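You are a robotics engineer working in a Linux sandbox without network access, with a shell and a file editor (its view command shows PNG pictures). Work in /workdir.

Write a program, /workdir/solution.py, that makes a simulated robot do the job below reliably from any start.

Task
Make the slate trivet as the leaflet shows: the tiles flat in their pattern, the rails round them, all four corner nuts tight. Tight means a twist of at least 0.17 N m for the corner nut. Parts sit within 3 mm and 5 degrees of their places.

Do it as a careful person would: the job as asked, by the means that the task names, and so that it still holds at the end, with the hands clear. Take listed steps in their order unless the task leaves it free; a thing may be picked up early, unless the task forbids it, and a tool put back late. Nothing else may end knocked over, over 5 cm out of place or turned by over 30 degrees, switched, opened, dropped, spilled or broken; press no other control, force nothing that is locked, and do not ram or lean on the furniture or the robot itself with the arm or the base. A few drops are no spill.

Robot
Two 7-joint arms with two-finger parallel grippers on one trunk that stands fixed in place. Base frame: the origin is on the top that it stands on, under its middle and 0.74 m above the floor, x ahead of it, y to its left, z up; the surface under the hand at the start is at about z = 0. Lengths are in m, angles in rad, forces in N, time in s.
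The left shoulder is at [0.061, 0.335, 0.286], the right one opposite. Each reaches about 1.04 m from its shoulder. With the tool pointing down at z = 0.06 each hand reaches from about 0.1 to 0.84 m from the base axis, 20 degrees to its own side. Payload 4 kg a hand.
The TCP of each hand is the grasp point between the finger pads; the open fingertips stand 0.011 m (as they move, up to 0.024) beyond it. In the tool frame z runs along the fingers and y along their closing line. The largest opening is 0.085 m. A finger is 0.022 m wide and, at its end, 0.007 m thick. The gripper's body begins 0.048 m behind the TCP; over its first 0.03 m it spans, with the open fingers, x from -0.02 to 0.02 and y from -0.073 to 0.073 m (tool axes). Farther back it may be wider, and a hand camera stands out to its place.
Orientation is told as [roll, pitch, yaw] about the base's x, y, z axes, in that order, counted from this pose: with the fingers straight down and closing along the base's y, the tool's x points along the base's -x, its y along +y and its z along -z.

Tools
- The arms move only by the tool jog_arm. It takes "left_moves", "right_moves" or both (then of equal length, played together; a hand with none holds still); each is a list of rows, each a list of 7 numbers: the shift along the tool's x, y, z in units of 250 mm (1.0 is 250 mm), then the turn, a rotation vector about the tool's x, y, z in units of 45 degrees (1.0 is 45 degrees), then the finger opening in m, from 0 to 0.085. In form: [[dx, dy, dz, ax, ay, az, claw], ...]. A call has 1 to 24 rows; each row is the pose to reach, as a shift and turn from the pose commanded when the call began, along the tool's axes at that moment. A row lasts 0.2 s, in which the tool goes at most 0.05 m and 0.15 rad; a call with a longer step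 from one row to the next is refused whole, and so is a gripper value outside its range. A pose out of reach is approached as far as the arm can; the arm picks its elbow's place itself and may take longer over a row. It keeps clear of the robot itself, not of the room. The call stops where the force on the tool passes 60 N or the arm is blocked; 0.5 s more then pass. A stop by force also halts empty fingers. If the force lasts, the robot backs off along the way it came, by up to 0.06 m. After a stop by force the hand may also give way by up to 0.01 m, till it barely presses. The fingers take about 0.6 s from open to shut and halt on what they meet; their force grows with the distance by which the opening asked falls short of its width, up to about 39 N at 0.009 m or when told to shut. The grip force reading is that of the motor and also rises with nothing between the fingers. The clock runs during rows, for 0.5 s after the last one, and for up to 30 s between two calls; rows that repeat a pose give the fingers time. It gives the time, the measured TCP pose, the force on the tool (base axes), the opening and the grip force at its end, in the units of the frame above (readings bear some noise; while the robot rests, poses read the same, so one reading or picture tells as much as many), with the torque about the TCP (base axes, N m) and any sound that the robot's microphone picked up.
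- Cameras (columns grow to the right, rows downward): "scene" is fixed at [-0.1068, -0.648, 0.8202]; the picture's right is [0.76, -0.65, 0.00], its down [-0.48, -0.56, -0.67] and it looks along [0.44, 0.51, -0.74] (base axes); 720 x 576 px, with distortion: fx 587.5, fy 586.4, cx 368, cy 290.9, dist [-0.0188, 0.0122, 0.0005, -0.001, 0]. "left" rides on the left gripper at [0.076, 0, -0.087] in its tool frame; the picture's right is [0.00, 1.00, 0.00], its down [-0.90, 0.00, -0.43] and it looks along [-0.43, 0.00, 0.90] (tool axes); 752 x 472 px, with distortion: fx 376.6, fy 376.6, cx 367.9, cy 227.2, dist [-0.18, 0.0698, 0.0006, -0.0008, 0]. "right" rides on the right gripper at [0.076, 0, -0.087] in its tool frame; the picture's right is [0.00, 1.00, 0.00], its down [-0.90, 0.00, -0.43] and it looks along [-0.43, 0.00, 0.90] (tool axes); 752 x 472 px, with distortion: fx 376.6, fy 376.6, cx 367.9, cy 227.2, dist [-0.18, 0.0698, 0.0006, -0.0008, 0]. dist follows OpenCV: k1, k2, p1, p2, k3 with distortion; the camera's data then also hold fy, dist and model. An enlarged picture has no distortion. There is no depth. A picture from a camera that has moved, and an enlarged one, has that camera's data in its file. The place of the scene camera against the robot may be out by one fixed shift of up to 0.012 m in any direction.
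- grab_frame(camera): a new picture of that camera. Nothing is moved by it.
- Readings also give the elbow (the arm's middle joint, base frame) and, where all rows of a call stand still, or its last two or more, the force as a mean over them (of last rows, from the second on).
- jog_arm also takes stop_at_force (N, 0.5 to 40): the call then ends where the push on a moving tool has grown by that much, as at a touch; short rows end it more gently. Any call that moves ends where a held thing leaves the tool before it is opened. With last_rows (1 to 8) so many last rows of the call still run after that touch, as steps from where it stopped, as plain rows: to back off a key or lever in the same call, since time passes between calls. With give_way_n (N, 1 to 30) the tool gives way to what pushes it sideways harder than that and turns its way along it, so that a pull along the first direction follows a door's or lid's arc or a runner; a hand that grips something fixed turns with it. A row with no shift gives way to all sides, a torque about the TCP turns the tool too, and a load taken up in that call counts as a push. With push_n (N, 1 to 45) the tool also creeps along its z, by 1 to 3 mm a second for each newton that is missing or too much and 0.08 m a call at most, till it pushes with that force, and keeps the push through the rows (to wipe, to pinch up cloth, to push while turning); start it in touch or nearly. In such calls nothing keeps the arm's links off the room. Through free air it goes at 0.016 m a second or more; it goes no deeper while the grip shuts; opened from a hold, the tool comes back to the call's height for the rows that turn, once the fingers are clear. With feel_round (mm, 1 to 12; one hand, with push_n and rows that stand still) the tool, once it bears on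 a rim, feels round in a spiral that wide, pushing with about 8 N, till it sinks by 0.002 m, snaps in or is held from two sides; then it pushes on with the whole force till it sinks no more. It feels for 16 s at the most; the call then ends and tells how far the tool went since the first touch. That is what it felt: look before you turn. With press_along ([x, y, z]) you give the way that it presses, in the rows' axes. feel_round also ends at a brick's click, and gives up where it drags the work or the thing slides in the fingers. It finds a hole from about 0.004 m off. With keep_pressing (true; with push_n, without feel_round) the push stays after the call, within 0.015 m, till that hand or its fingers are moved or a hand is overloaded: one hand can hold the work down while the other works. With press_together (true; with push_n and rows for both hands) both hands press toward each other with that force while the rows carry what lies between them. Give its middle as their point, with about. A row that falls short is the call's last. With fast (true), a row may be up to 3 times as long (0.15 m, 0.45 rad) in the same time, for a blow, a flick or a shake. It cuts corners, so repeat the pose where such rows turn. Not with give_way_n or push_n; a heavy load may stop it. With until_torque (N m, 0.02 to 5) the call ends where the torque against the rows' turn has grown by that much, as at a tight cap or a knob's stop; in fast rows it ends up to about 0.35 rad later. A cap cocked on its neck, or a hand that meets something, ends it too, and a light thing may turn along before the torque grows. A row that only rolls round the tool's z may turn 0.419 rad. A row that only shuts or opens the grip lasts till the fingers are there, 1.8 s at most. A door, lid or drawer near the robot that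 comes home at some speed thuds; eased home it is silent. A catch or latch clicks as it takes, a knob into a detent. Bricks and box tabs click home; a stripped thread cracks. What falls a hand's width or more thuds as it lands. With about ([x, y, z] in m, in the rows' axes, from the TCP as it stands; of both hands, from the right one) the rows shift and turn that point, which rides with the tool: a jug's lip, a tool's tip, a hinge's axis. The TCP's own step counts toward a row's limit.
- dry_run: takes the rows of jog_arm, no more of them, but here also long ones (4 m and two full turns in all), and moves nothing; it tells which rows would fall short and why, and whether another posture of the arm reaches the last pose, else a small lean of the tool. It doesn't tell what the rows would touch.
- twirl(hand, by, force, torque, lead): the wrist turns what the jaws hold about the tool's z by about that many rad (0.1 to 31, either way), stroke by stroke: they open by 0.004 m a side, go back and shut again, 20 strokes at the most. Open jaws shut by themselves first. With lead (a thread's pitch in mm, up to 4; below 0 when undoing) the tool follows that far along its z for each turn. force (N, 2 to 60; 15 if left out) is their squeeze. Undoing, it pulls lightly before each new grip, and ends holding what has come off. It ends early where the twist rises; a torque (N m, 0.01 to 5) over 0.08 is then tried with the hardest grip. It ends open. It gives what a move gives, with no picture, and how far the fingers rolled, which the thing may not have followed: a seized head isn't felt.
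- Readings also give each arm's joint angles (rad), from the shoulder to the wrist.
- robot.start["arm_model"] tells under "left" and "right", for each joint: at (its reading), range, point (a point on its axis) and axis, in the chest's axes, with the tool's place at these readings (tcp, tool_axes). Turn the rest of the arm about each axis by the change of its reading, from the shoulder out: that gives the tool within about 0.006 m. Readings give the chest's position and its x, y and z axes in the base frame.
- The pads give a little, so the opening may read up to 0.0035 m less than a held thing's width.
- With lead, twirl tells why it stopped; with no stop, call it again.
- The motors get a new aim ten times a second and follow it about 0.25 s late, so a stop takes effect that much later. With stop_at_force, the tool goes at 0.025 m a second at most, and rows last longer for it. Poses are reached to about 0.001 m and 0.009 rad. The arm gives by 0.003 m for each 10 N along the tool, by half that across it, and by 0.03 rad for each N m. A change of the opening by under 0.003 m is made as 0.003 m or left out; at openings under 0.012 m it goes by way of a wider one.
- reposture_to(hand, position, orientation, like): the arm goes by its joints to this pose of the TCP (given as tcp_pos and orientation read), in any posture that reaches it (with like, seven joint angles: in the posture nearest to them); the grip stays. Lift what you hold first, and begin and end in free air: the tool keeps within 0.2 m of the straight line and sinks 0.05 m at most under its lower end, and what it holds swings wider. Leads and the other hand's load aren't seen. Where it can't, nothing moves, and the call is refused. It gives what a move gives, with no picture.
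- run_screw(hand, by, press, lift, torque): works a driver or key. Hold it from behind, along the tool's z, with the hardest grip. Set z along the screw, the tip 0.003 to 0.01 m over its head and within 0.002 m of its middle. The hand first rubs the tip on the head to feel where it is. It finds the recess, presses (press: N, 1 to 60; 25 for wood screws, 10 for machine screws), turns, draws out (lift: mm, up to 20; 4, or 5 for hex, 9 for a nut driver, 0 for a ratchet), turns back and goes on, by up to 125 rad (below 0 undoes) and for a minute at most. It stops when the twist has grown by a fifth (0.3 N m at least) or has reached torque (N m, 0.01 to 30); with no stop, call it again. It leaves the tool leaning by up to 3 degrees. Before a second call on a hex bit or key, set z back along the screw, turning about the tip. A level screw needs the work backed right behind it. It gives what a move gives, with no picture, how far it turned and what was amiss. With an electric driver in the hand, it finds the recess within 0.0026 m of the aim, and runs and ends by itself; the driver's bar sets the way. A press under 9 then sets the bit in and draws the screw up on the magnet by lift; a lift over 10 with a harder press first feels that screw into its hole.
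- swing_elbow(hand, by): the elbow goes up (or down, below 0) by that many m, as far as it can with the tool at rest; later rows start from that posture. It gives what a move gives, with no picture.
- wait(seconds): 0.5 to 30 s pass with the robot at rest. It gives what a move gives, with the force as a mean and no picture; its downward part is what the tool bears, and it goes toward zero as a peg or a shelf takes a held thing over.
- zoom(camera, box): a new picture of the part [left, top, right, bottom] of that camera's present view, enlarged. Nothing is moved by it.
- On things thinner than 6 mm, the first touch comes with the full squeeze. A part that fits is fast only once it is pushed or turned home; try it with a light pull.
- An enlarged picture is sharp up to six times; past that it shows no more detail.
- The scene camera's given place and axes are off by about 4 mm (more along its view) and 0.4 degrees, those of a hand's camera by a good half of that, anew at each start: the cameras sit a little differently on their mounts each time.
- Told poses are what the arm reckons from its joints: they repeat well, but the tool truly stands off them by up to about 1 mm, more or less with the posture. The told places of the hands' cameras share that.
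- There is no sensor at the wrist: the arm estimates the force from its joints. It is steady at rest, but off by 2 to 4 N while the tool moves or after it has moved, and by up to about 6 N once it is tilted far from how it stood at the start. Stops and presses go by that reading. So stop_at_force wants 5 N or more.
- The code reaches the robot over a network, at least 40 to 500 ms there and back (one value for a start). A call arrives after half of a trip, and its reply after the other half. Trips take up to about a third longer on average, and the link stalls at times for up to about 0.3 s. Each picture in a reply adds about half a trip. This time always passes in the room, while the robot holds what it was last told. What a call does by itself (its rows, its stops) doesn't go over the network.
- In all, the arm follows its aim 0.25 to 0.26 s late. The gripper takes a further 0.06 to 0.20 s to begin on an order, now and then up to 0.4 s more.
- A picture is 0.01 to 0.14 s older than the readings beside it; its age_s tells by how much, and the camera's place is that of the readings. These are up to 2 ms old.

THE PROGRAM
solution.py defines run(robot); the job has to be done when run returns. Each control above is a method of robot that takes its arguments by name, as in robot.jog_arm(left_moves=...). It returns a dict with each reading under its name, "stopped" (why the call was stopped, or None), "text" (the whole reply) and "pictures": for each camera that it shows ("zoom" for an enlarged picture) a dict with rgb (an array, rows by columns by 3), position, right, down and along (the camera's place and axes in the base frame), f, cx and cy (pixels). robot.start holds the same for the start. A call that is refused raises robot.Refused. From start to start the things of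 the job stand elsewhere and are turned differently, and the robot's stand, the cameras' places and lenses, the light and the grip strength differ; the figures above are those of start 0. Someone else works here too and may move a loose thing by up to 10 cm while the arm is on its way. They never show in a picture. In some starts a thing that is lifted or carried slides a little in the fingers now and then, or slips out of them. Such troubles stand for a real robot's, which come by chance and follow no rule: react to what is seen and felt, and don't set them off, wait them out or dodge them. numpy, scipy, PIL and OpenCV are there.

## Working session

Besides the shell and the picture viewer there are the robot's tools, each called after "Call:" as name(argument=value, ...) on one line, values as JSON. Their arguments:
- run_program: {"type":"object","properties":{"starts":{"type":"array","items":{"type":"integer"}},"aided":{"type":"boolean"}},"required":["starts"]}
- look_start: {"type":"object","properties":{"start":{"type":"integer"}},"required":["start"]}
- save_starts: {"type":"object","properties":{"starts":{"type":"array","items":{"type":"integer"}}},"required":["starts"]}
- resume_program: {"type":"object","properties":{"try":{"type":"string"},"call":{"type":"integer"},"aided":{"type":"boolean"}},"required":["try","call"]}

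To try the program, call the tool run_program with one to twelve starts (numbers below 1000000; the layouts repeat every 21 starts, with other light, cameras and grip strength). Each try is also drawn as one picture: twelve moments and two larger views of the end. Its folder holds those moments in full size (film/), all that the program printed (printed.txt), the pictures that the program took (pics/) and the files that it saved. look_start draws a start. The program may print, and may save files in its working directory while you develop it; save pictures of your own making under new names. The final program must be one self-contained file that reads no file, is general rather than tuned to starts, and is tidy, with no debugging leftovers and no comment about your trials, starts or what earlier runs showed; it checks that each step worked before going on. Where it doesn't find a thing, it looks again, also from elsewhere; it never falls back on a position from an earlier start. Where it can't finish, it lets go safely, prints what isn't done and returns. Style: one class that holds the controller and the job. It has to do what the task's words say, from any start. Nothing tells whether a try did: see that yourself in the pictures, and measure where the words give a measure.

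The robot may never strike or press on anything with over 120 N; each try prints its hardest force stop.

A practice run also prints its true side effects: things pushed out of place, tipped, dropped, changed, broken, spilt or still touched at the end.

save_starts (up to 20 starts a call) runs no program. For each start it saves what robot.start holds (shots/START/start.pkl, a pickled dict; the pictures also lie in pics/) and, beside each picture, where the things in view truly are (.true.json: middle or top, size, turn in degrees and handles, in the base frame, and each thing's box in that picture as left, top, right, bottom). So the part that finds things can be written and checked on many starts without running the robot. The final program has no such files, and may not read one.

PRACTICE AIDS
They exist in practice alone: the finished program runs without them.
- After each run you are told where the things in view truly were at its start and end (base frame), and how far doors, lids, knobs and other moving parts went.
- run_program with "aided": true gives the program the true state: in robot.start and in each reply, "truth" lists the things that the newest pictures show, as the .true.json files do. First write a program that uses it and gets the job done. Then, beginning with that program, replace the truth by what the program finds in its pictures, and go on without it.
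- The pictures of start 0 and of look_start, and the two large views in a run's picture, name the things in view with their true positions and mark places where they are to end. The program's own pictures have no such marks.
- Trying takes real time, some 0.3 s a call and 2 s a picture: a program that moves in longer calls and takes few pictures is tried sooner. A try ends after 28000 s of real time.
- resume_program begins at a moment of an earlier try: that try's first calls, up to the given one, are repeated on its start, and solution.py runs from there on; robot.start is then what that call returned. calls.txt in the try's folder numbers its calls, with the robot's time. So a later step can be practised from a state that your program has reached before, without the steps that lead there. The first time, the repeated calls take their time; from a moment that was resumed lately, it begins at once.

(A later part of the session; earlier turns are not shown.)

Call:
run_program(starts=[141,142,143,144,145,146,147,148,149,150], aided=false)

```text
start 141: the program ran to its end; ended at 1609 s after 684 calls; force stops 0; side effects: none; picture: runs/048_start141/film.png
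truly, at the start (base frame, m): trivet board middle [0.444, -0.088, 0.025], turned 180.0 degrees; long rail middle [0.492, 0.145, 0.008], turned -175.0 degrees; short rail middle [0.638, -0.054, 0.008], turned -90.0 degrees; long rail middle [0.463, 0.066, 0.008], turned 172.0 degrees; short rail middle [0.268, -0.053, 0.008], turned -86.0 degrees; orange square tile middle [0.741, 0.032, 0.006], turned -148.0 degrees; orange square tile middle [0.252, 0.094, 0.006], turned 89.0 degrees; green square tile middle [0.147, -0.324, 0.006], turned -87.0 degrees; green square tile middle [0.779, 0.165, 0.006], turned -27.0 degrees; beige corner tile middle [0.748, -0.259, 0.006], turned -15.0 degrees; beige corner tile middle [0.102, 0.007, 0.006], turned -84.0 degrees; beige corner tile middle [0.167, -0.106, 0.006], turned 128.0 degrees; beige corner tile middle [0.943, 0.005, 0.006], turned 8.0 degrees; black end tile middle [0.388, 0.25, 0.006], turned 75.0 degrees; grey end tile middle [0.85, -0.106, 0.006], turned 24.0 degrees; grey end tile middle [0.717, -0.118, 0.006], turned -138.0 degrees
truly, at the end (base frame, m): trivet board middle [0.444, -0.088, 0.025], turned 179.0 degrees; long rail middle [0.443, -0.172, 0.028], turned 179.0 degrees; short rail middle [0.569, -0.088, 0.028], turned -90.0 degrees; long rail middle [0.445, -0.004, 0.028], turned 179.0 degrees; short rail middle [0.319, -0.087, 0.028], turned -91.0 degrees; orange square tile middle [0.443, -0.123, 0.026], turned -136.0 degrees; orange square tile middle [0.444, -0.053, 0.026], turned 44.0 degrees; green square tile middle [0.41, -0.088, 0.026], turned -46.0 degrees; green square tile middle [0.479, -0.088, 0.026], turned -46.0 degrees; beige corner tile middle [0.482, -0.051, 0.026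], turned 179.0 degrees; beige corner tile middle [0.406, -0.05, 0.026], turned -91.0 degrees; beige corner tile middle [0.48, -0.126, 0.026], turned 90.0 degrees; beige corner tile middle [0.407, -0.126, 0.026], turned 0.0 degrees; black end tile middle [0.534, -0.054, 0.026], turned 0.0 degrees; grey end tile middle [0.354, -0.053, 0.026], turned 0.0 degrees; grey end tile middle [0.533, -0.124, 0.026], turned 179.0 degrees
  130.3 s  long rail laid, 1.1 mm and 0.1 degrees off
  156.5 s  long rail laid, 0.3 mm and 0.0 degrees off
  178.4 s  orange tile laid, 0.7 mm and 0.2 degrees off
  205.0 s  orange tile laid, 0.3 mm and 0.3 degrees off
  225.2 s  the green tile slipped out of the left hand
  257.2 s  green tile laid, 0.4 mm and 0.3 degrees off
  332.6 s  green tile laid, 0.8 mm and 0.4 degrees off
  359.2 s  beige tile laid, 0.6 mm and 0.1 degrees off
  373.3 s  the beige tile slipped out of the right hand
  401.6 s  beige tile laid, 0.6 mm and 0.2 degrees off
  436.2 s  beige tile laid, 0.4 mm and 0.3 degrees off
  455.2 s  the beige tile slipped out of the left hand
  489.6 s  beige tile laid, 1.0 mm and 0.2 degrees off
  522.7 s  black tile laid, 1.2 mm and 0.0 degrees off
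  564.8 s  black tile laid, 0.6 mm and 0.4 degrees off
  591.1 s  grey tile laid, 0.7 mm and 0.0 degrees off
  630.5 s  grey tile laid, 1.0 mm and 0.0 degrees off
  655.9 s  short rail laid, 1.1 mm and 0.0 degrees off
  678.6 s  short rail laid, 0.3 mm and 0.0 degrees off
  693.1 s  nut laid, 0.2 mm and 0.0 degrees off
  913.9 s  nut tight
  929.1 s  nut laid, 0.2 mm and 0.0 degrees off
 1136.2 s  nut tight
 1155.4 s  nut laid, 0.6 mm and 0.0 degrees off
 1359.1 s  nut tight
 1391.4 s  nut laid, 0.2 mm and 0.0 degrees off
 1602.6 s  nut tight
 1608.8 s  the trivet is finished

start 142: the program ran to its end; ended at 1512 s after 696 calls; force stops 0; side effects: none; picture: runs/048_start142/film.png
truly, at the start (base frame, m): trivet board middle [0.388, -0.141, 0.025], turned -91.0 degrees; long rail middle [0.165, -0.115, 0.008], turned -95.0 degrees; short rail middle [0.381, 0.05, 0.008], turned 10.0 degrees; long rail middle [0.252, -0.161, 0.008], turned -91.0 degrees; short rail middle [0.624, -0.573, 0.008], turned 176.0 degrees; orange square tile middle [0.518, 0.327, 0.006], turned -108.0 degrees; orange square tile middle [0.257, -0.353, 0.006], turned 167.0 degrees; green square tile middle [0.331, -0.359, 0.006], turned 175.0 degrees; green square tile middle [0.02, 0.117, 0.006], turned -80.0 degrees; beige corner tile middle [0.533, 0.158, 0.006], turned -35.0 degrees; beige corner tile middle [0.26, -0.616, 0.006], turned -64.0 degrees; beige corner tile middle [0.452, -0.452, 0.006], turned -62.0 degrees; beige corner tile middle [0.365, 0.371, 0.006], turned -57.0 degrees; black end tile middle [0.161, -0.424, 0.006], turned 69.0 degrees; grey end tile middle [0.287, 0.189, 0.006], turned 123.0 degrees; grey end tile middle [0.392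, 0.163, 0.006], turned 3.0 degrees
truly, at the end (base frame, m): trivet board middle [0.387, -0.141, 0.025], turned -91.0 degrees; long rail middle [0.471, -0.142, 0.028], turned -91.0 degrees; short rail middle [0.388, -0.016, 0.028], turned -1.0 degrees; long rail middle [0.304, -0.139, 0.028], turned -90.0 degrees; short rail middle [0.386, -0.266, 0.028], turned 180.0 degrees; orange square tile middle [0.423, -0.141, 0.026], turned 134.0 degrees; orange square tile middle [0.352, -0.14, 0.026], turned 134.0 degrees; green square tile middle [0.387, -0.177, 0.026], turned -136.0 degrees; green square tile middle [0.388, -0.106, 0.026], turned -46.0 degrees; beige corner tile middle [0.35, -0.103, 0.026], turned -91.0 degrees; beige corner tile middle [0.425, -0.179, 0.026], turned 90.0 degrees; beige corner tile middle [0.35, -0.178, 0.026], turned -1.0 degrees; beige corner tile middle [0.426, -0.104, 0.026], turned 179.0 degrees; black end tile middle [0.353, -0.05, 0.026], turned 89.0 degrees; grey end tile middle [0.423, -0.051, 0.026], turned 90.0 degrees; grey end tile middle [0.351, -0.23, 0.026], turned -91.0 degrees
  107.8 s  the long rail doesn't lie in the fingers as it should
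  113.7 s  the long rail isn't where it was
  141.1 s  long rail laid, 1.0 mm and 0.1 degrees off
  165.1 s  long rail laid, 1.0 mm and 0.0 degrees off
  193.4 s  orange tile laid, 0.6 mm and 0.2 degrees off
  218.0 s  orange tile laid, 1.1 mm and 0.4 degrees off
  240.4 s  green tile laid, 0.6 mm and 0.0 degrees off
  265.6 s  green tile laid, 0.2 mm and 0.2 degrees off
  290.4 s  beige tile laid, 0.2 mm and 0.2 degrees off
  311.9 s  beige tile laid, 0.7 mm and 0.1 degrees off
  346.0 s  beige tile laid, 0.3 mm and 0.1 degrees off
  374.2 s  beige tile laid, 0.4 mm and 0.1 degrees off
  407.0 s  black tile laid, 0.3 mm and 0.1 degrees off
  447.4 s  black tile laid, 1.3 mm and 0.8 degrees off
  473.6 s  grey tile laid, 0.8 mm and 0.0 degrees off
  502.9 s  grey tile laid, 0.6 mm and 0.0 degrees off
  524.5 s  short rail laid, 0.9 mm and 0.4 degrees off
  526.1 s  the black tile needs a closer look
  533.7 s  black tile laid, 0.8 mm and 0.1 degrees off
  560.6 s  short rail laid, 0.7 mm and 0.2 degrees off
  576.7 s  nut laid, 0.6 mm and 0.0 degrees off
  796.9 s  nut tight
  816.0 s  nut laid, 0.1 mm and 0.0 degrees off
 1015.0 s  nut tight
 1050.4 s  nut laid, 0.2 mm and 0.0 degrees off
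 1250.8 s  nut tight
 1293.1 s  nut laid, 0.8 mm and 0.0 degrees off
 1507.8 s  nut tight
 1511.5 s  the trivet is finished

start 143: the program ran to its end; ended at 1567 s after 707 calls; force stops 0; side effects: none; picture: runs/048_start143/film.png
truly, at the start (base frame, m): trivet board middle [0.427, 0.008, 0.025], turned -93.0 degrees; long rail middle [0.16, 0.025, 0.008], turned 81.0 degrees; short rail middle [0.42, 0.198, 0.008], turned -2.0 degrees; long rail middle [0.277, 0.054, 0.008], turned -91.0 degrees; short rail middle [0.434, -0.22, 0.008], turned -2.0 degrees; orange square tile middle [0.693, 0.22, 0.006], turned 88.0 degrees; orange square tile middle [0.31, -0.306, 0.006], turned 175.0 degrees; green square tile middle [0.486, -0.395, 0.006], turned 164.0 degrees; green square tile middle [0.493, 0.273, 0.006], turned -80.0 degrees; beige corner tile middle [0.622, 0.465, 0.006], turned 90.0 degrees; beige corner tile middle [0.282, -0.443, 0.006], turned 129.0 degrees; beige corner tile middle [0.44, -0.3, 0.006], turned 131.0 degrees; beige corner tile middle [0.48, 0.372, 0.006], turned -121.0 degrees; black end tile middle [0.249, -0.198, 0.006], turned -125.0 degrees; grey end tile middle [0.274, 0.256, 0.006], turned -83.0 degrees; grey end tile middle [0.586, 0.228, 0.006], turned 55.0 degrees
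truly, at the end (base frame, m): trivet board middle [0.426, 0.008, 0.025], turned -92.0 degrees; long rail middle [0.51, 0.004, 0.028], turned 88.0 degrees; short rail middle [0.432, 0.133, 0.028], turned -3.0 degrees; long rail middle [0.343, 0.011, 0.028], turned -93.0 degrees; short rail middle [0.422, -0.117, 0.028], turned -3.0 degrees; orange square tile middle [0.461, 0.006, 0.026], turned 43.0 degrees; orange square tile middle [0.392, 0.01, 0.026], turned -137.0 degrees; green square tile middle [0.424, -0.027, 0.026], turned -137.0 degrees; green square tile middle [0.429, 0.043, 0.026], turned -137.0 degrees; beige corner tile middle [0.462, -0.03, 0.026], turned 88.0 degrees; beige corner tile middle [0.391, 0.046, 0.026], turned -92.0 degrees; beige corner tile middle [0.465, 0.044, 0.026], turned 178.0 degrees; beige corner tile middle [0.389, -0.028, 0.026], turned -2.0 degrees; black end tile middle [0.395, 0.1, 0.026], turned -92.0 degrees; grey end tile middle [0.387, -0.08, 0.026], turned -92.0 degrees; grey end tile middle [0.465, 0.097, 0.026], turned -92.0 degrees
  113.3 s  long rail laid, 0.7 mm and 0.3 degrees off
  145.0 s  long rail laid, 0.3 mm and 0.0 degrees off
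  172.6 s  orange tile laid, 0.7 mm and 0.0 degrees off
  203.3 s  orange tile laid, 0.3 mm and 0.2 degrees off
  227.1 s  green tile laid, 0.7 mm and 0.3 degrees off
  262.9 s  green tile laid, 1.1 mm and 0.0 degrees off
  286.4 s  beige tile laid, 0.5 mm and 0.0 degrees off
  314.0 s  beige tile laid, 0.6 mm and 0.4 degrees off
  351.3 s  beige tile laid, 0.6 mm and 0.4 degrees off
  404.9 s  beige tile laid, 0.5 mm and 0.5 degrees off
  444.1 s  black tile laid, 0.2 mm and 0.1 degrees off
  484.4 s  black tile laid, 0.7 mm and 0.0 degrees off
  520.5 s  grey tile laid, 0.6 mm and 0.1 degrees off
  554.2 s  grey tile laid, 0.5 mm and 0.1 degrees off
  581.8 s  short rail laid, 0.2 mm and 0.2 degrees off
  609.4 s  short rail laid, 1.1 mm and 0.0 degrees off
  626.7 s  nut laid, 0.3 mm and 0.0 degrees off
  826.4 s  nut tight
  865.7 s  nut laid, 0.3 mm and 0.0 degrees off
 1072.3 s  nut tight
 1112.2 s  nut laid, 0.4 mm and 0.0 degrees off
 1314.8 s  nut tight
 1356.5 s  nut laid, 0.5 mm and 0.0 degrees off
 1562.4 s  nut tight
 1567.0 s  the trivet is finished

start 144: the program ran to its end; ended at 1567 s after 755 calls; force stops 0; side effects: none; picture: runs/048_start144/film.png
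truly, at the start (base frame, m): trivet board middle [0.496, -0.135, 0.025], turned -41.0 degrees; long rail middle [0.304, -0.265, 0.008], turned -46.0 degrees; short rail middle [0.259, 0.004, 0.008], turned -45.0 degrees; long rail middle [0.223, -0.312, 0.008], turned 149.0 degrees; short rail middle [0.834, -0.179, 0.008], turned 148.0 degrees; orange square tile middle [0.17, -0.103, 0.006], turned -36.0 degrees; orange square tile middle [0.521, -0.528, 0.006], turned -62.0 degrees; green square tile middle [0.822, -0.467, 0.006], turned 170.0 degrees; green square tile middle [0.276, -0.132, 0.006], turned 146.0 degrees; beige corner tile middle [0.349, 0.05, 0.006], turned 116.0 degrees; beige corner tile middle [0.729, -0.509, 0.006], turned -34.0 degrees; beige corner tile middle [0.579, -0.339, 0.006], turned -155.0 degrees; beige corner tile middle [0.128, 0.153, 0.006], turned 30.0 degrees; black end tile middle [0.525, -0.404, 0.006], turned -121.0 degrees; grey end tile middle [0.067, -0.163, 0.006], turned -2.0 degrees; grey end tile middle [0.266, 0.174, 0.006], turned -32.0 degrees
truly, at the end (base frame, m): trivet board middle [0.496, -0.135, 0.025], turned -42.0 degrees; long rail middle [0.44, -0.198, 0.028], turned -42.0 degrees; short rail middle [0.403, -0.052, 0.028], turned -132.0 degrees; long rail middle [0.552, -0.073, 0.028], turned 138.0 degrees; short rail middle [0.59, -0.218, 0.028], turned -132.0 degrees; orange square tile middle [0.519, -0.109, 0.026], turned -87.0 degrees; orange square tile middle [0.473, -0.162, 0.026], turned -87.0 degrees; green square tile middle [0.47, -0.112, 0.026], turned -177.0 degrees; green square tile middle [0.522, -0.159, 0.026], turned 93.0 degrees; beige corner tile middle [0.548, -0.132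, 0.026], turned 139.0 degrees; beige corner tile middle [0.443, -0.14, 0.026], turned -42.0 degrees; beige corner tile middle [0.493, -0.082, 0.026], turned -131.0 degrees; beige corner tile middle [0.499, -0.188, 0.026], turned 49.0 degrees; black end tile middle [0.587, -0.168, 0.026], turned -41.0 degrees; grey end tile middle [0.54, -0.222, 0.026], turned -41.0 degrees; grey end tile middle [0.452, -0.049, 0.026], turned -41.0 degrees
  137.8 s  long rail laid, 1.1 mm and 0.1 degrees off
  164.3 s  long rail laid, 1.2 mm and 0.1 degrees off
  193.6 s  orange tile laid, 0.7 mm and 0.0 degrees off
  222.2 s  orange tile laid, 1.1 mm and 0.3 degrees off
  246.5 s  green tile laid, 0.2 mm and 0.1 degrees off
  272.6 s  green tile laid, 0.6 mm and 0.1 degrees off
  297.0 s  beige tile laid, 0.7 mm and 0.1 degrees off
  320.2 s  beige tile laid, 0.3 mm and 0.2 degrees off
  346.5 s  beige tile laid, 1.0 mm and 0.2 degrees off
  381.4 s  beige tile laid, 0.8 mm and 0.2 degrees off
  414.6 s  black tile laid, 0.3 mm and 0.2 degrees off
  424.4 s  the black tile slipped out of the right hand
  452.7 s  black tile laid, 0.7 mm and 0.0 degrees off
  471.6 s  the grey tile stopped 11 mm above its place
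  487.8 s  grey tile laid, 0.2 mm and 0.6 degrees off
  534.1 s  grey tile laid, 0.2 mm and 0.4 degrees off
  559.0 s  short rail laid, 0.9 mm and 0.1 degrees off
  571.0 s  the short rail slipped out of the right hand
  590.7 s  no short rail is felt on the studs
  602.9 s  the short rail isn't where it was
  617.4 s  the short rail slipped out of the right hand
  666.5 s  short rail laid, 1.2 mm and 0.0 degrees off
  679.3 s  nut laid, 0.3 mm and 0.0 degrees off
  879.3 s  nut tight
  894.2 s  nut laid, 0.4 mm and 0.0 degrees off
 1094.8 s  nut tight
 1112.1 s  nut laid, 0.3 mm and 0.0 degrees off
 1313.1 s  nut tight
 1354.4 s  nut laid, 0.8 mm and 0.0 degrees off
 1555.2 s  nut tight
 1557.6 s  the black tile needs a closer look
 1559.6 s  black tile laid, 1.5 mm and 0.4 degrees off
 1561.2 s  the black tile needs a closer look
 1563.6 s  black tile laid, 1.5 mm and 0.4 degrees off
 1567.3 s  the trivet is finished

start 145: the program ran to its end; ended at 1619 s after 681 calls; force stops 0; side effects: none; picture: runs/048_start145/film.png
truly, at the start (base frame, m): trivet board middle [0.421, 0.105, 0.025], turned -90.0 degrees; long rail middle [0.224, 0.126, 0.008], turned -86.0 degrees; short rail middle [0.425, 0.286, 0.008], turned -1.0 degrees; long rail middle [0.292, 0.112, 0.008], turned -91.0 degrees; short rail middle [0.515, -0.393, 0.008], turned -25.0 degrees; orange square tile middle [0.446, 0.47, 0.006], turned -13.0 degrees; orange square tile middle [0.27, -0.157, 0.006], turned -3.0 degrees; green square tile middle [0.353, -0.109, 0.006], turned -68.0 degrees; green square tile middle [0.279, 0.349, 0.006], turned -2.0 degrees; beige corner tile middle [0.361, 0.381, 0.006], turned 79.0 degrees; beige corner tile middle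 [0.416, -0.259, 0.006], turned 28.0 degrees; beige corner tile middle [0.48, -0.159, 0.006], turned 168.0 degrees; beige corner tile middle [0.475, 0.575, 0.006], turned 18.0 degrees; black end tile middle [0.186, -0.148, 0.006], turned 101.0 degrees; grey end tile middle [0.16, 0.311, 0.006], turned -98.0 degrees; grey end tile middle [0.589, 0.463, 0.006], turned 30.0 degrees
truly, at the end (base frame, m): trivet board middle [0.421, 0.105, 0.025], turned -90.0 degrees; long rail middle [0.339, 0.105, 0.028], turned -90.0 degrees; short rail middle [0.422, 0.23, 0.028], turned 0.0 degrees; long rail middle [0.505, 0.105, 0.028], turned -90.0 degrees; short rail middle [0.421, -0.02, 0.028], turned 0.0 degrees; orange square tile middle [0.456, 0.105, 0.026], turned -45.0 degrees; orange square tile middle [0.387, 0.105, 0.026], turned 45.0 degrees; green square tile middle [0.422, 0.071, 0.026], turned -45.0 degrees; green square tile middle [0.422, 0.141, 0.026], turned -46.0 degrees; beige corner tile middle [0.459, 0.068, 0.026], turned 90.0 degrees; beige corner tile middle [0.385, 0.069, 0.026], turned 0.0 degrees; beige corner tile middle [0.459, 0.142, 0.026], turned 180.0 degrees; beige corner tile middle [0.385, 0.142, 0.026], turned -90.0 degrees; black end tile middle [0.387, 0.196, 0.026], turned 90.0 degrees; grey end tile middle [0.387, 0.015, 0.026], turned -90.0 degrees; grey end tile middle [0.457, 0.195, 0.026], turned 89.0 degrees
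  137.4 s  long rail laid, 1.3 mm and 0.0 degrees off
  165.8 s  long rail laid, 0.8 mm and 0.1 degrees off
  183.7 s  orange tile laid, 0.3 mm and 0.2 degrees off
  209.8 s  orange tile laid, 0.8 mm and 0.1 degrees off
  248.0 s  green tile laid, 0.3 mm and 0.2 degrees off
  279.4 s  green tile laid, 0.3 mm and 0.5 degrees off
  308.3 s  beige tile laid, 0.9 mm and 0.2 degrees off
  340.6 s  beige tile laid, 0.9 mm and 0.4 degrees off
  373.6 s  beige tile laid, 0.2 mm and 0.2 degrees off
  400.9 s  beige tile laid, 0.6 mm and 0.3 degrees off
  447.6 s  black tile laid, 1.0 mm and 0.5 degrees off
  485.9 s  black tile laid, 0.8 mm and 0.4 degrees off
  516.3 s  grey tile laid, 0.6 mm and 0.1 degrees off
  577.7 s  grey tile laid, 1.0 mm and 0.1 degrees off
  605.6 s  short rail laid, 0.2 mm and 0.4 degrees off
  656.5 s  short rail laid, 1.3 mm and 0.2 degrees off
  673.5 s  nut laid, 0.7 mm and 0.0 degrees off
  887.4 s  nut tight
  909.3 s  nut laid, 1.4 mm and 0.0 degrees off
 1118.5 s  nut tight
 1146.2 s  nut laid, 0.5 mm and 0.0 degrees off
 1359.0 s  nut tight
 1387.8 s  nut laid, 1.4 mm and 0.0 degrees off
 1592.8 s  nut tight
 1594.9 s  the black tile needs a closer look
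 1594.9 s  the grey tile needs a closer look
 1606.1 s  black tile laid, 1.0 mm and 0.4 degrees off
 1614.5 s  grey tile laid, 0.3 mm and 0.1 degrees off
 1618.8 s  the trivet is finished

start 146: the program ran to its end; ended at 1638 s after 719 calls; force stops 0; side effects: none; picture: runs/048_start146/film.png
truly, at the start (base frame, m): trivet board middle [0.435, -0.117, 0.025], turned -50.0 degrees; long rail middle [0.224, -0.247, 0.008], turned 134.0 degrees; short rail middle [0.3, 0.018, 0.008], turned 41.0 degrees; long rail middle [0.332, -0.221, 0.008], turned -42.0 degrees; short rail middle [0.546, -0.273, 0.008], turned 41.0 degrees; orange square tile middle [0.203, 0.024, 0.006], turned -62.0 degrees; orange square tile middle [0.328, -0.419, 0.006], turned 32.0 degrees; green square tile middle [0.48, -0.592, 0.006], turned -170.0 degrees; green square tile middle [0.101, -0.219, 0.006], turned -85.0 degrees; beige corner tile middle [0.314, 0.205, 0.006], turned -39.0 degrees; beige corner tile middle [0.83, -0.136, 0.006], turned 32.0 degrees; beige corner tile middle [0.606, -0.37, 0.006], turned 3.0 degrees; beige corner tile middle [0.133, 0.144, 0.006], turned -33.0 degrees; black end tile middle [0.707, -0.53, 0.006], turned 61.0 degrees; grey end tile middle [0.13, -0.066, 0.006], turned -171.0 degrees; grey end tile middle [0.083, 0.037, 0.006], turned 46.0 degrees
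truly, at the end (base frame, m): trivet board middle [0.435, -0.117, 0.025], turned -50.0 degrees; long rail middle [0.498, -0.063, 0.028], turned 131.0 degrees; short rail middle [0.354, -0.022, 0.028], turned 40.0 degrees; long rail middle [0.371, -0.172, 0.028], turned -50.0 degrees; short rail middle [0.517, -0.213, 0.028], turned 40.0 degrees; orange square tile middle [0.462, -0.095, 0.026], turned -95.0 degrees; orange square tile middle [0.409, -0.14, 0.026], turned 85.0 degrees; green square tile middle [0.458, -0.144, 0.026], turned 175.0 degrees; green square tile middle [0.413, -0.09, 0.026], turned -95.0 degrees; beige corner tile middle [0.382, -0.114, 0.026], turned -50.0 degrees; beige corner tile middle [0.488, -0.121, 0.026], turned 130.0 degrees; beige corner tile middle [0.431, -0.17, 0.026], turned 40.0 degrees; beige corner tile middle [0.44, -0.065, 0.026], turned -140.0 degrees; black end tile middle [0.521, -0.163, 0.026], turned 131.0 degrees; grey end tile middle [0.403, -0.026, 0.026], turned -50.0 degrees; grey end tile middle [0.468, -0.208, 0.026], turned -50.0 degrees
  104.3 s  long rail laid, 0.9 mm and 0.3 degrees off
  130.9 s  long rail laid, 1.0 mm and 0.1 degrees off
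  154.7 s  orange tile laid, 0.2 mm and 0.5 degrees off
  183.4 s  orange tile laid, 0.6 mm and 0.3 degrees off
  207.9 s  green tile laid, 0.1 mm and 0.0 degrees off
  235.8 s  green tile laid, 0.5 mm and 0.1 degrees off
  259.5 s  beige tile laid, 1.0 mm and 0.4 degrees off
  285.1 s  the beige tile slipped out of the right hand
  315.5 s  beige tile laid, 0.3 mm and 0.3 degrees off
  343.8 s  beige tile laid, 1.0 mm and 0.1 degrees off
  377.0 s  beige tile laid, 0.8 mm and 0.1 degrees off
  410.4 s  black tile laid, 0.2 mm and 0.2 degrees off
  449.0 s  black tile laid, 0.1 mm and 0.1 degrees off
  478.5 s  grey tile laid, 0.5 mm and 0.2 degrees off
  540.0 s  grey tile laid, 0.8 mm and 0.1 degrees off
  542.8 s  the black tile needs a closer look
  544.8 s  black tile laid, 0.8 mm and 0.1 degrees off
  567.5 s  the short rail is hemmed in
  573.7 s  the short rail is hemmed in
  577.2 s  the short rail isn't where it was
  597.5 s  the fingers did not close on the short rail on its side as they should
  617.0 s  the fingers did not close on the short rail as they should
  633.2 s  short rail laid, 1.0 mm and 0.2 degrees off
  669.6 s  short rail laid, 1.2 mm and 0.4 degrees off
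  703.0 s  nut laid, 0.8 mm and 0.0 degrees off
  909.6 s  nut tight
  931.1 s  nut laid, 0.3 mm and 0.0 degrees off
 1162.9 s  nut tight
 1181.1 s  nut laid, 0.5 mm and 0.0 degrees off
 1385.4 s  nut tight
 1423.2 s  nut laid, 0.5 mm and 0.0 degrees off
 1633.6 s  nut tight
 1637.7 s  the trivet is finished

start 147: the program ran to its end; ended at 1592 s after 681 calls; force stops 0; side effects: none; picture: runs/048_start147/film.png
truly, at the start (base frame, m): trivet board middle [0.457, -0.118, 0.025], turned -92.0 degrees; long rail middle [0.225, -0.084, 0.008], turned -90.0 degrees; short rail middle [0.352, 0.081, 0.008], turned -6.0 degrees; long rail middle [0.293, -0.187, 0.008], turned -91.0 degrees; short rail middle [0.457, -0.338, 0.008], turned 0.0 degrees; orange square tile middle [0.147, 0.231, 0.006], turned -135.0 degrees; orange square tile middle [0.36, -0.473, 0.006], turned 91.0 degrees; green square tile middle [0.219, -0.29, 0.006], turned -108.0 degrees; green square tile middle [0.304, 0.234, 0.006], turned 27.0 degrees; beige corner tile middle [0.531, 0.163, 0.006], turned -117.0 degrees; beige corner tile middle [0.593, -0.433, 0.006], turned 80.0 degrees; beige corner tile middle [0.156, -0.393, 0.006], turned 171.0 degrees; beige corner tile middle [0.423, 0.253, 0.006], turned -37.0 degrees; black end tile middle [0.358, -0.571, 0.006], turned -103.0 degrees; grey end tile middle [0.319, 0.376, 0.006], turned -157.0 degrees; grey end tile middle [0.546, 0.311, 0.006], turned -159.0 degrees
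truly, at the end (base frame, m): trivet board middle [0.456, -0.119, 0.025], turned -92.0 degrees; long rail middle [0.373, -0.115, 0.028], turned -92.0 degrees; short rail middle [0.462, 0.006, 0.028], turned -2.0 degrees; long rail middle [0.54, -0.121, 0.028], turned -92.0 degrees; short rail middle [0.452, -0.243, 0.028], turned -2.0 degrees; orange square tile middle [0.421, -0.119, 0.026], turned 133.0 degrees; orange square tile middle [0.491, -0.12, 0.026], turned 133.0 degrees; green square tile middle [0.455, -0.154, 0.026], turned -137.0 degrees; green square tile middle [0.459, -0.084, 0.026], turned 43.0 degrees; beige corner tile middle [0.496, -0.084, 0.026], turned 177.0 degrees; beige corner tile middle [0.493, -0.158, 0.026], turned 88.0 degrees; beige corner tile middle [0.42, -0.081, 0.026], turned -93.0 degrees; beige corner tile middle [0.418, -0.155, 0.026], turned -2.0 degrees; black end tile middle [0.487, -0.211, 0.026], turned -92.0 degrees; grey end tile middle [0.418, -0.207, 0.026], turned 88.0 degrees; grey end tile middle [0.494, -0.03, 0.026], turned 88.0 degrees
  108.8 s  long rail laid, 1.0 mm and 0.1 degrees off
  137.9 s  long rail laid, 1.2 mm and 0.1 degrees off
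  167.7 s  orange tile laid, 0.7 mm and 0.2 degrees off
  201.6 s  orange tile laid, 1.0 mm and 0.2 degrees off
  227.8 s  green tile laid, 0.6 mm and 0.0 degrees off
  254.5 s  green tile laid, 0.4 mm and 0.2 degrees off
  282.6 s  beige tile laid, 0.9 mm and 0.1 degrees off
  307.8 s  beige tile laid, 0.6 mm and 0.1 degrees off
  331.5 s  beige tile laid, 1.0 mm and 0.3 degrees off
  359.9 s  beige tile laid, 0.5 mm and 0.5 degrees off
  392.4 s  black tile laid, 0.5 mm and 0.2 degrees off
  433.9 s  black tile laid, 0.8 mm and 0.1 degrees off
  464.6 s  grey tile laid, 1.0 mm and 0.1 degrees off
  494.9 s  grey tile laid, 0.8 mm and 0.1 degrees off
  522.1 s  short rail laid, 1.4 mm and 0.0 degrees off
  523.9 s  the black tile needs a closer look
  525.9 s  black tile laid, 1.7 mm and 0.2 degrees off
  527.5 s  the black tile needs a closer look
  535.2 s  black tile laid, 0.9 mm and 0.2 degrees off
  537.1 s  the black tile needs a closer look
  539.3 s  black tile laid, 0.9 mm and 0.3 degrees off
  567.8 s  short rail laid, 0.6 mm and 0.1 degrees off
  586.5 s  nut laid, 0.9 mm and 0.0 degrees off
  857.5 s  nut tight
  877.1 s  nut laid, 0.7 mm and 0.0 degrees off
 1086.1 s  nut tight
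 1113.8 s  nut laid, 0.3 mm and 0.0 degrees off
 1322.0 s  nut tight
 1362.0 s  nut laid, 0.8 mm and 0.0 degrees off
 1573.2 s  nut tight
 1575.8 s  the black tile needs a closer look
 1587.3 s  black tile laid, 0.7 mm and 0.3 degrees off
 1591.8 s  the trivet is finished

start 148: the program ran to its end; ended at 1623 s after 776 calls; force stops 0; side effects: none; picture: runs/048_start148/film.png
truly, at the start (base frame, m): trivet board middle [0.445, -0.001, 0.025], turned -93.0 degrees; long rail middle [0.132, -0.043, 0.008], turned 107.0 degrees; short rail middle [0.458, 0.197, 0.008], turned 4.0 degrees; long rail middle [0.251, -0.008, 0.008], turned -103.0 degrees; short rail middle [0.44, -0.193, 0.008], turned 2.0 degrees; orange square tile middle [0.566, 0.316, 0.006], turned 34.0 degrees; orange square tile middle [0.574, -0.269, 0.006], turned 38.0 degrees; green square tile middle [0.208, -0.466, 0.006], turned 180.0 degrees; green square tile middle [0.68, 0.398, 0.006], turned -173.0 degrees; beige corner tile middle [0.391, 0.307, 0.006], turned -93.0 degrees; beige corner tile middle [0.408, -0.263, 0.006], turned -100.0 degrees; beige corner tile middle [0.528, -0.388, 0.006], turned 157.0 degrees; beige corner tile middle [0.271, 0.343, 0.006], turned -114.0 degrees; black end tile middle [0.171, -0.318, 0.006], turned -11.0 degrees; grey end tile middle [0.206, 0.229, 0.006], turned -155.0 degrees; grey end tile middle [0.459, 0.511, 0.006], turned -56.0 degrees
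truly, at the end (base frame, m): trivet board middle [0.445, -0.002, 0.025], turned -93.0 degrees; long rail middle [0.528, -0.006, 0.028], turned 87.0 degrees; short rail middle [0.451, 0.123, 0.028], turned -3.0 degrees; long rail middle [0.361, 0.002, 0.028], turned -93.0 degrees; short rail middle [0.438, -0.128, 0.028], turned -3.0 degrees; orange square tile middle [0.48, -0.003, 0.026], turned -48.0 degrees; orange square tile middle [0.409, 0.0, 0.026], turned 132.0 degrees; green square tile middle [0.444, -0.037, 0.026], turned 132.0 degrees; green square tile middle [0.446, 0.033, 0.026], turned 132.0 degrees; beige corner tile middle [0.41, 0.037, 0.026], turned -93.0 degrees; beige corner tile middle [0.405, -0.036, 0.026], turned -3.0 degrees; beige corner tile middle [0.484, 0.033, 0.026], turned 177.0 degrees; beige corner tile middle [0.48, -0.04, 0.026], turned 87.0 degrees; black end tile middle [0.475, -0.095, 0.026], turned 87.0 degrees; grey end tile middle [0.406, -0.091, 0.026], turned -93.0 degrees; grey end tile middle [0.484, 0.086, 0.026], turned -93.0 degrees
  116.2 s  long rail laid, 1.6 mm and 0.0 degrees off
  139.9 s  long rail laid, 0.9 mm and 0.1 degrees off
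  167.3 s  orange tile laid, 1.0 mm and 0.0 degrees off
  197.1 s  orange tile laid, 0.8 mm and 0.3 degrees off
  227.4 s  green tile laid, 0.7 mm and 0.1 degrees off
  256.8 s  green tile laid, 0.5 mm and 0.3 degrees off
  281.1 s  beige tile laid, 0.5 mm and 0.3 degrees off
  312.9 s  beige tile laid, 0.3 mm and 0.0 degrees off
  336.3 s  beige tile laid, 0.6 mm and 0.1 degrees off
  376.1 s  beige tile laid, 0.9 mm and 0.2 degrees off
  417.7 s  black tile laid, 1.7 mm and 0.2 degrees off
  473.4 s  black tile laid, 0.6 mm and 0.1 degrees off
  519.4 s  grey tile laid, 0.2 mm and 0.2 degrees off
  549.5 s  grey tile laid, 1.1 mm and 0.4 degrees off
  600.1 s  the fingers did not close on the short rail as they should
  618.3 s  the fingers did not close on the short rail as they should
  638.0 s  the fingers did not close on the short rail as they should
  652.8 s  short rail laid, 1.2 mm and 0.4 degrees off
  654.6 s  the black tile needs a closer look
  656.8 s  black tile laid, 1.5 mm and 0.0 degrees off
  658.8 s  the black tile needs a closer look
  658.8 s  the grey tile needs a closer look
  661.3 s  black tile laid, 1.7 mm and 0.1 degrees off
  669.2 s  grey tile laid, 0.6 mm and 0.1 degrees off
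  671.0 s  the black tile needs a closer look
  679.9 s  black tile laid, 1.7 mm and 0.1 degrees off
  704.2 s  short rail laid, 0.7 mm and 0.1 degrees off
  719.1 s  nut laid, 0.6 mm and 0.0 degrees off
  919.6 s  nut tight
  939.0 s  nut laid, 0.2 mm and 0.0 degrees off
 1147.8 s  nut tight
 1166.1 s  nut laid, 0.6 mm and 0.0 degrees off
 1366.4 s  nut tight
 1404.6 s  nut laid, 0.8 mm and 0.0 degrees off
 1606.1 s  nut tight
 1611.0 s  the black tile needs a closer look
 1619.5 s  black tile laid, 1.2 mm and 0.3 degrees off
 1623.3 s  the trivet is finished

start 149: the program ran to its end; ended at 1791 s after 870 calls; force stops 0; side effects: none; picture: runs/048_start149/film.png
truly, at the start (base frame, m): trivet board middle [0.403, 0.01, 0.025], turned -93.0 degrees; long rail middle [0.094, 0.025, 0.008], turned 90.0 degrees; short rail middle [0.384, 0.183, 0.008], turned -1.0 degrees; long rail middle [0.258, -0.018, 0.008], turned -89.0 degrees; short rail middle [0.39, -0.189, 0.008], turned -5.0 degrees; orange square tile middle [0.463, 0.288, 0.006], turned 147.0 degrees; orange square tile middle [0.309, -0.426, 0.006], turned 29.0 degrees; green square tile middle [0.423, -0.367, 0.006], turned 71.0 degrees; green square tile middle [0.166, 0.035, 0.006], turned -100.0 degrees; beige corner tile middle [0.302, 0.264, 0.006], turned -152.0 degrees; beige corner tile middle [0.603, -0.388, 0.006], turned 117.0 degrees; beige corner tile middle [0.369, -0.269, 0.006], turned 80.0 degrees; beige corner tile middle [0.332, 0.37, 0.006], turned -103.0 degrees; black end tile middle [0.029, -0.131, 0.006], turned 20.0 degrees; grey end tile middle [0.225, 0.419, 0.006], turned 90.0 degrees; black end tile middle [0.205, -0.45, 0.006],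 turned 93.0 degrees
truly, at the end (base frame, m): trivet board middle [0.403, 0.01, 0.025], turned -93.0 degrees; long rail middle [0.487, 0.006, 0.028], turned 87.0 degrees; short rail middle [0.409, 0.135, 0.028], turned -3.0 degrees; long rail middle [0.32, 0.014, 0.028], turned -93.0 degrees; short rail middle [0.398, -0.115, 0.028], turned -3.0 degrees; orange square tile middle [0.369, 0.012, 0.026], turned 132.0 degrees; orange square tile middle [0.437, 0.008, 0.026], turned 42.0 degrees; green square tile middle [0.402, -0.025, 0.026], turned 132.0 degrees; green square tile middle [0.405, 0.044, 0.026], turned -138.0 degrees; beige corner tile middle [0.365, -0.025, 0.026], turned -3.0 degrees; beige corner tile middle [0.443, 0.044, 0.026], turned 177.0 degrees; beige corner tile middle [0.438, -0.029, 0.026], turned 87.0 degrees; beige corner tile middle [0.369, 0.049, 0.026], turned -93.0 degrees; black end tile middle [0.374, 0.104, 0.026], turned 87.0 degrees; grey end tile middle [0.365, -0.078, 0.026], turned -92.0 degrees; grey end tile middle [0.443, 0.097, 0.026], turned 87.0 degrees
  101.3 s  the fingers met something on the way down to the long rail
  112.2 s  the long rail isn't where it was
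  146.4 s  long rail laid, 1.7 mm and 0.1 degrees off
  156.6 s  the long rail slipped out of the right hand
  184.7 s  long rail laid, 1.5 mm and 0.3 degrees off
  210.9 s  orange tile laid, 1.0 mm and 0.1 degrees off
  233.4 s  orange tile laid, 0.5 mm and 0.0 degrees off
  253.7 s  green tile laid, 1.1 mm and 0.4 degrees off
  283.0 s  green tile laid, 0.8 mm and 0.4 degrees off
  306.9 s  beige tile laid, 0.9 mm and 0.0 degrees off
  337.1 s  beige tile laid, 0.3 mm and 0.2 degrees off
  371.2 s  beige tile laid, 0.3 mm and 0.3 degrees off
  407.3 s  beige tile laid, 0.5 mm and 0.4 degrees off
  441.1 s  black tile laid, 0.4 mm and 0.1 degrees off
  502.2 s  black tile laid, 1.1 mm and 0.2 degrees off
  532.4 s  grey tile laid, 1.1 mm and 0.2 degrees off
  560.8 s  grey tile laid, 0.5 mm and 0.4 degrees off
  563.4 s  the black tile needs a closer look
  565.9 s  black tile laid, 0.6 mm and 0.1 degrees off
  629.9 s  short rail laid, 1.0 mm and 0.3 degrees off
  672.8 s  short rail laid, 2.2 mm and 0.2 degrees off
  693.8 s  nut laid, 0.9 mm and 0.0 degrees off
  900.6 s  nut tight
  936.1 s  nut laid, 1.8 mm and 0.0 degrees off
 1140.2 s  nut tight
 1158.1 s  the nut slipped out of the right hand
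 1245.1 s  nut laid, 1.2 mm and 0.0 degrees off
 1447.3 s  nut tight
 1461.5 s  the nut slipped out of the right hand
 1484.8 s  the tipped nut isn't where it was
 1559.4 s  nut laid, 1.0 mm and 0.0 degrees off
 1762.5 s  nut tight
 1765.1 s  the black tile needs a closer look
 1774.1 s  black tile laid, 1.2 mm and 0.3 degrees off
 1776.5 s  the orange tile needs a closer look
 1778.4 s  orange tile laid, 1.3 mm and 0.0 degrees off
 1780.2 s  the orange tile needs a closer look
 1782.6 s  orange tile laid, 1.3 mm and 0.2 degrees off
 1783.8 s  the orange tile needs a closer look
 1786.2 s  orange tile laid, 1.3 mm and 0.1 degrees off
 1791.3 s  the trivet is finished

start 150: the program ran to its end; ended at 1722 s after 658 calls; force stops 0; side effects: none; picture: runs/048_start150/film.png
truly, at the start (base frame, m): trivet board middle [0.437, 0.022, 0.025], turned -90.0 degrees; long rail middle [0.177, 0.003, 0.008], turned -91.0 degrees; short rail middle [0.451, 0.224, 0.008], turned 9.0 degrees; long rail middle [0.26, -0.078, 0.008], turned -96.0 degrees; short rail middle [0.642, -0.383, 0.008], turned 107.0 degrees; orange square tile middle [0.15, 0.288, 0.006], turned 77.0 degrees; orange square tile middle [0.367, -0.479, 0.006], turned 168.0 degrees; green square tile middle [0.236, -0.37, 0.006], turned 99.0 degrees; green square tile middle [0.494, 0.343, 0.006], turned -86.0 degrees; beige corner tile middle [0.638, 0.271, 0.006], turned -89.0 degrees; beige corner tile middle [0.361, -0.235, 0.006], turned -161.0 degrees; beige corner tile middle [0.457, -0.269, 0.006], turned -102.0 degrees; beige corner tile middle [0.409, 0.502, 0.006], turned 164.0 degrees; black end tile middle [0.135, -0.217, 0.006], turned 112.0 degrees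; grey end tile middle [0.271, 0.212, 0.006], turned -38.0 degrees; grey end tile middle [0.35, 0.363, 0.006], turned 174.0 degrees
truly, at the end (base frame, m): trivet board middle [0.437, 0.022, 0.025], turned -90.0 degrees; long rail middle [0.354, 0.022, 0.028], turned -90.0 degrees; short rail middle [0.438, 0.146, 0.028], turned 0.0 degrees; long rail middle [0.521, 0.021, 0.028], turned -90.0 degrees; short rail middle [0.437, -0.103, 0.028], turned 180.0 degrees; orange square tile middle [0.402, 0.021, 0.026], turned 135.0 degrees; orange square tile middle [0.471, 0.022, 0.026], turned -45.0 degrees; green square tile middle [0.437, -0.014, 0.026], turned 135.0 degrees; green square tile middle [0.437, 0.057, 0.026], turned -135.0 degrees; beige corner tile middle [0.401, -0.016, 0.026], turned 0.0 degrees; beige corner tile middle [0.475, 0.059, 0.026], turned -180.0 degrees; beige corner tile middle [0.4, 0.059, 0.026], turned -90.0 degrees; beige corner tile middle [0.475, -0.015, 0.026], turned 91.0 degrees; black end tile middle [0.403, 0.112, 0.026], turned 90.0 degrees; grey end tile middle [0.472, 0.112, 0.026], turned -90.0 degrees; grey end tile middle [0.403, -0.069, 0.026], turned 90.0 degrees
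  125.8 s  long rail laid, 1.7 mm and 0.1 degrees off
  159.4 s  long rail laid, 1.0 mm and 0.2 degrees off
  188.8 s  orange tile laid, 0.8 mm and 0.3 degrees off
  249.9 s  orange tile laid, 0.9 mm and 0.1 degrees off
  278.1 s  green tile laid, 0.4 mm and 0.1 degrees off
  313.2 s  green tile laid, 0.5 mm and 0.1 degrees off
  348.4 s  beige tile laid, 0.4 mm and 0.0 degrees off
  381.8 s  beige tile laid, 0.2 mm and 0.0 degrees off
  422.9 s  beige tile laid, 1.2 mm and 0.4 degrees off
  471.1 s  beige tile laid, 0.4 mm and 0.1 degrees off
  518.1 s  black tile laid, 0.8 mm and 0.0 degrees off
  563.1 s  black tile laid, 1.1 mm and 0.2 degrees off
  595.8 s  grey tile laid, 0.3 mm and 0.0 degrees off
  628.8 s  grey tile laid, 0.2 mm and 0.1 degrees off
  664.7 s  short rail laid, 0.6 mm and 0.2 degrees off
  699.2 s  short rail laid, 0.5 mm and 0.2 degrees off
  715.7 s  nut laid, 0.3 mm and 0.0 degrees off
  930.4 s  nut tight
  955.2 s  nut laid, 0.6 mm and 0.0 degrees off
 1173.3 s  nut tight
 1227.5 s  nut laid, 0.3 mm and 0.0 degrees off
 1441.9 s  nut tight
 1493.1 s  nut laid, 0.6 mm and 0.0 degrees off
 1712.2 s  nut tight
 1721.7 s  the trivet is finished
```

```bash
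cd /workdir && cmp solution.py tmp/solution_048.py && echo same; ls runs/048_start141 runs/048_start141/film | head -40; tail -3 runs/048_start141/printed.txt; grep -c . runs/048_start141/calls.txt; grep -n "twirl" runs/048_start141/calls.txt | tail -4; grep -rl "truly" runs/048_start141 | head
```

```text
same
runs/048_start141:
calls.txt
film
film.png
pics
printed.txt
solution.py

runs/048_start141/film:
00_0s.png
01_47s.png
02_117s.png
03_163s.png
04_252s.png
05_363s.png
06_562s.png
07_786s.png
08_985s.png
09_1158s.png
10_1449s.png
11_1609s.png
 1391.4 s  nut laid, 0.2 mm and 0.0 degrees off
 1602.6 s  nut tight
 1608.8 s  the trivet is finished
684
670:670 1545.1 s twirl
673:673 1562.0 s twirl
676:676 1586.6 s twirl
678:678 1601.6 s twirl
runs/048_start141/solution.py
```

View /workdir/runs/048_start144/film.png

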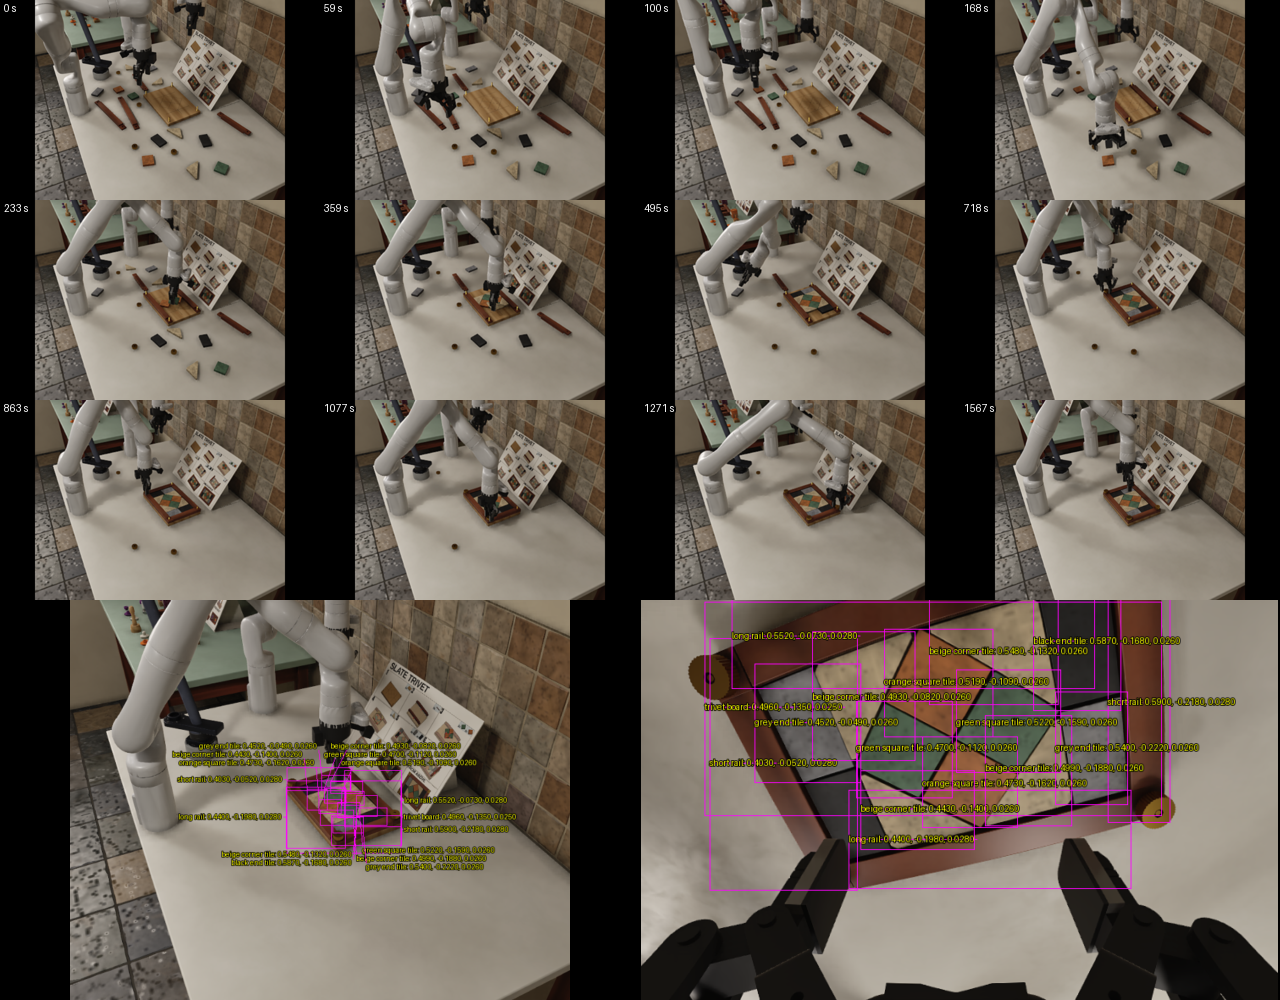

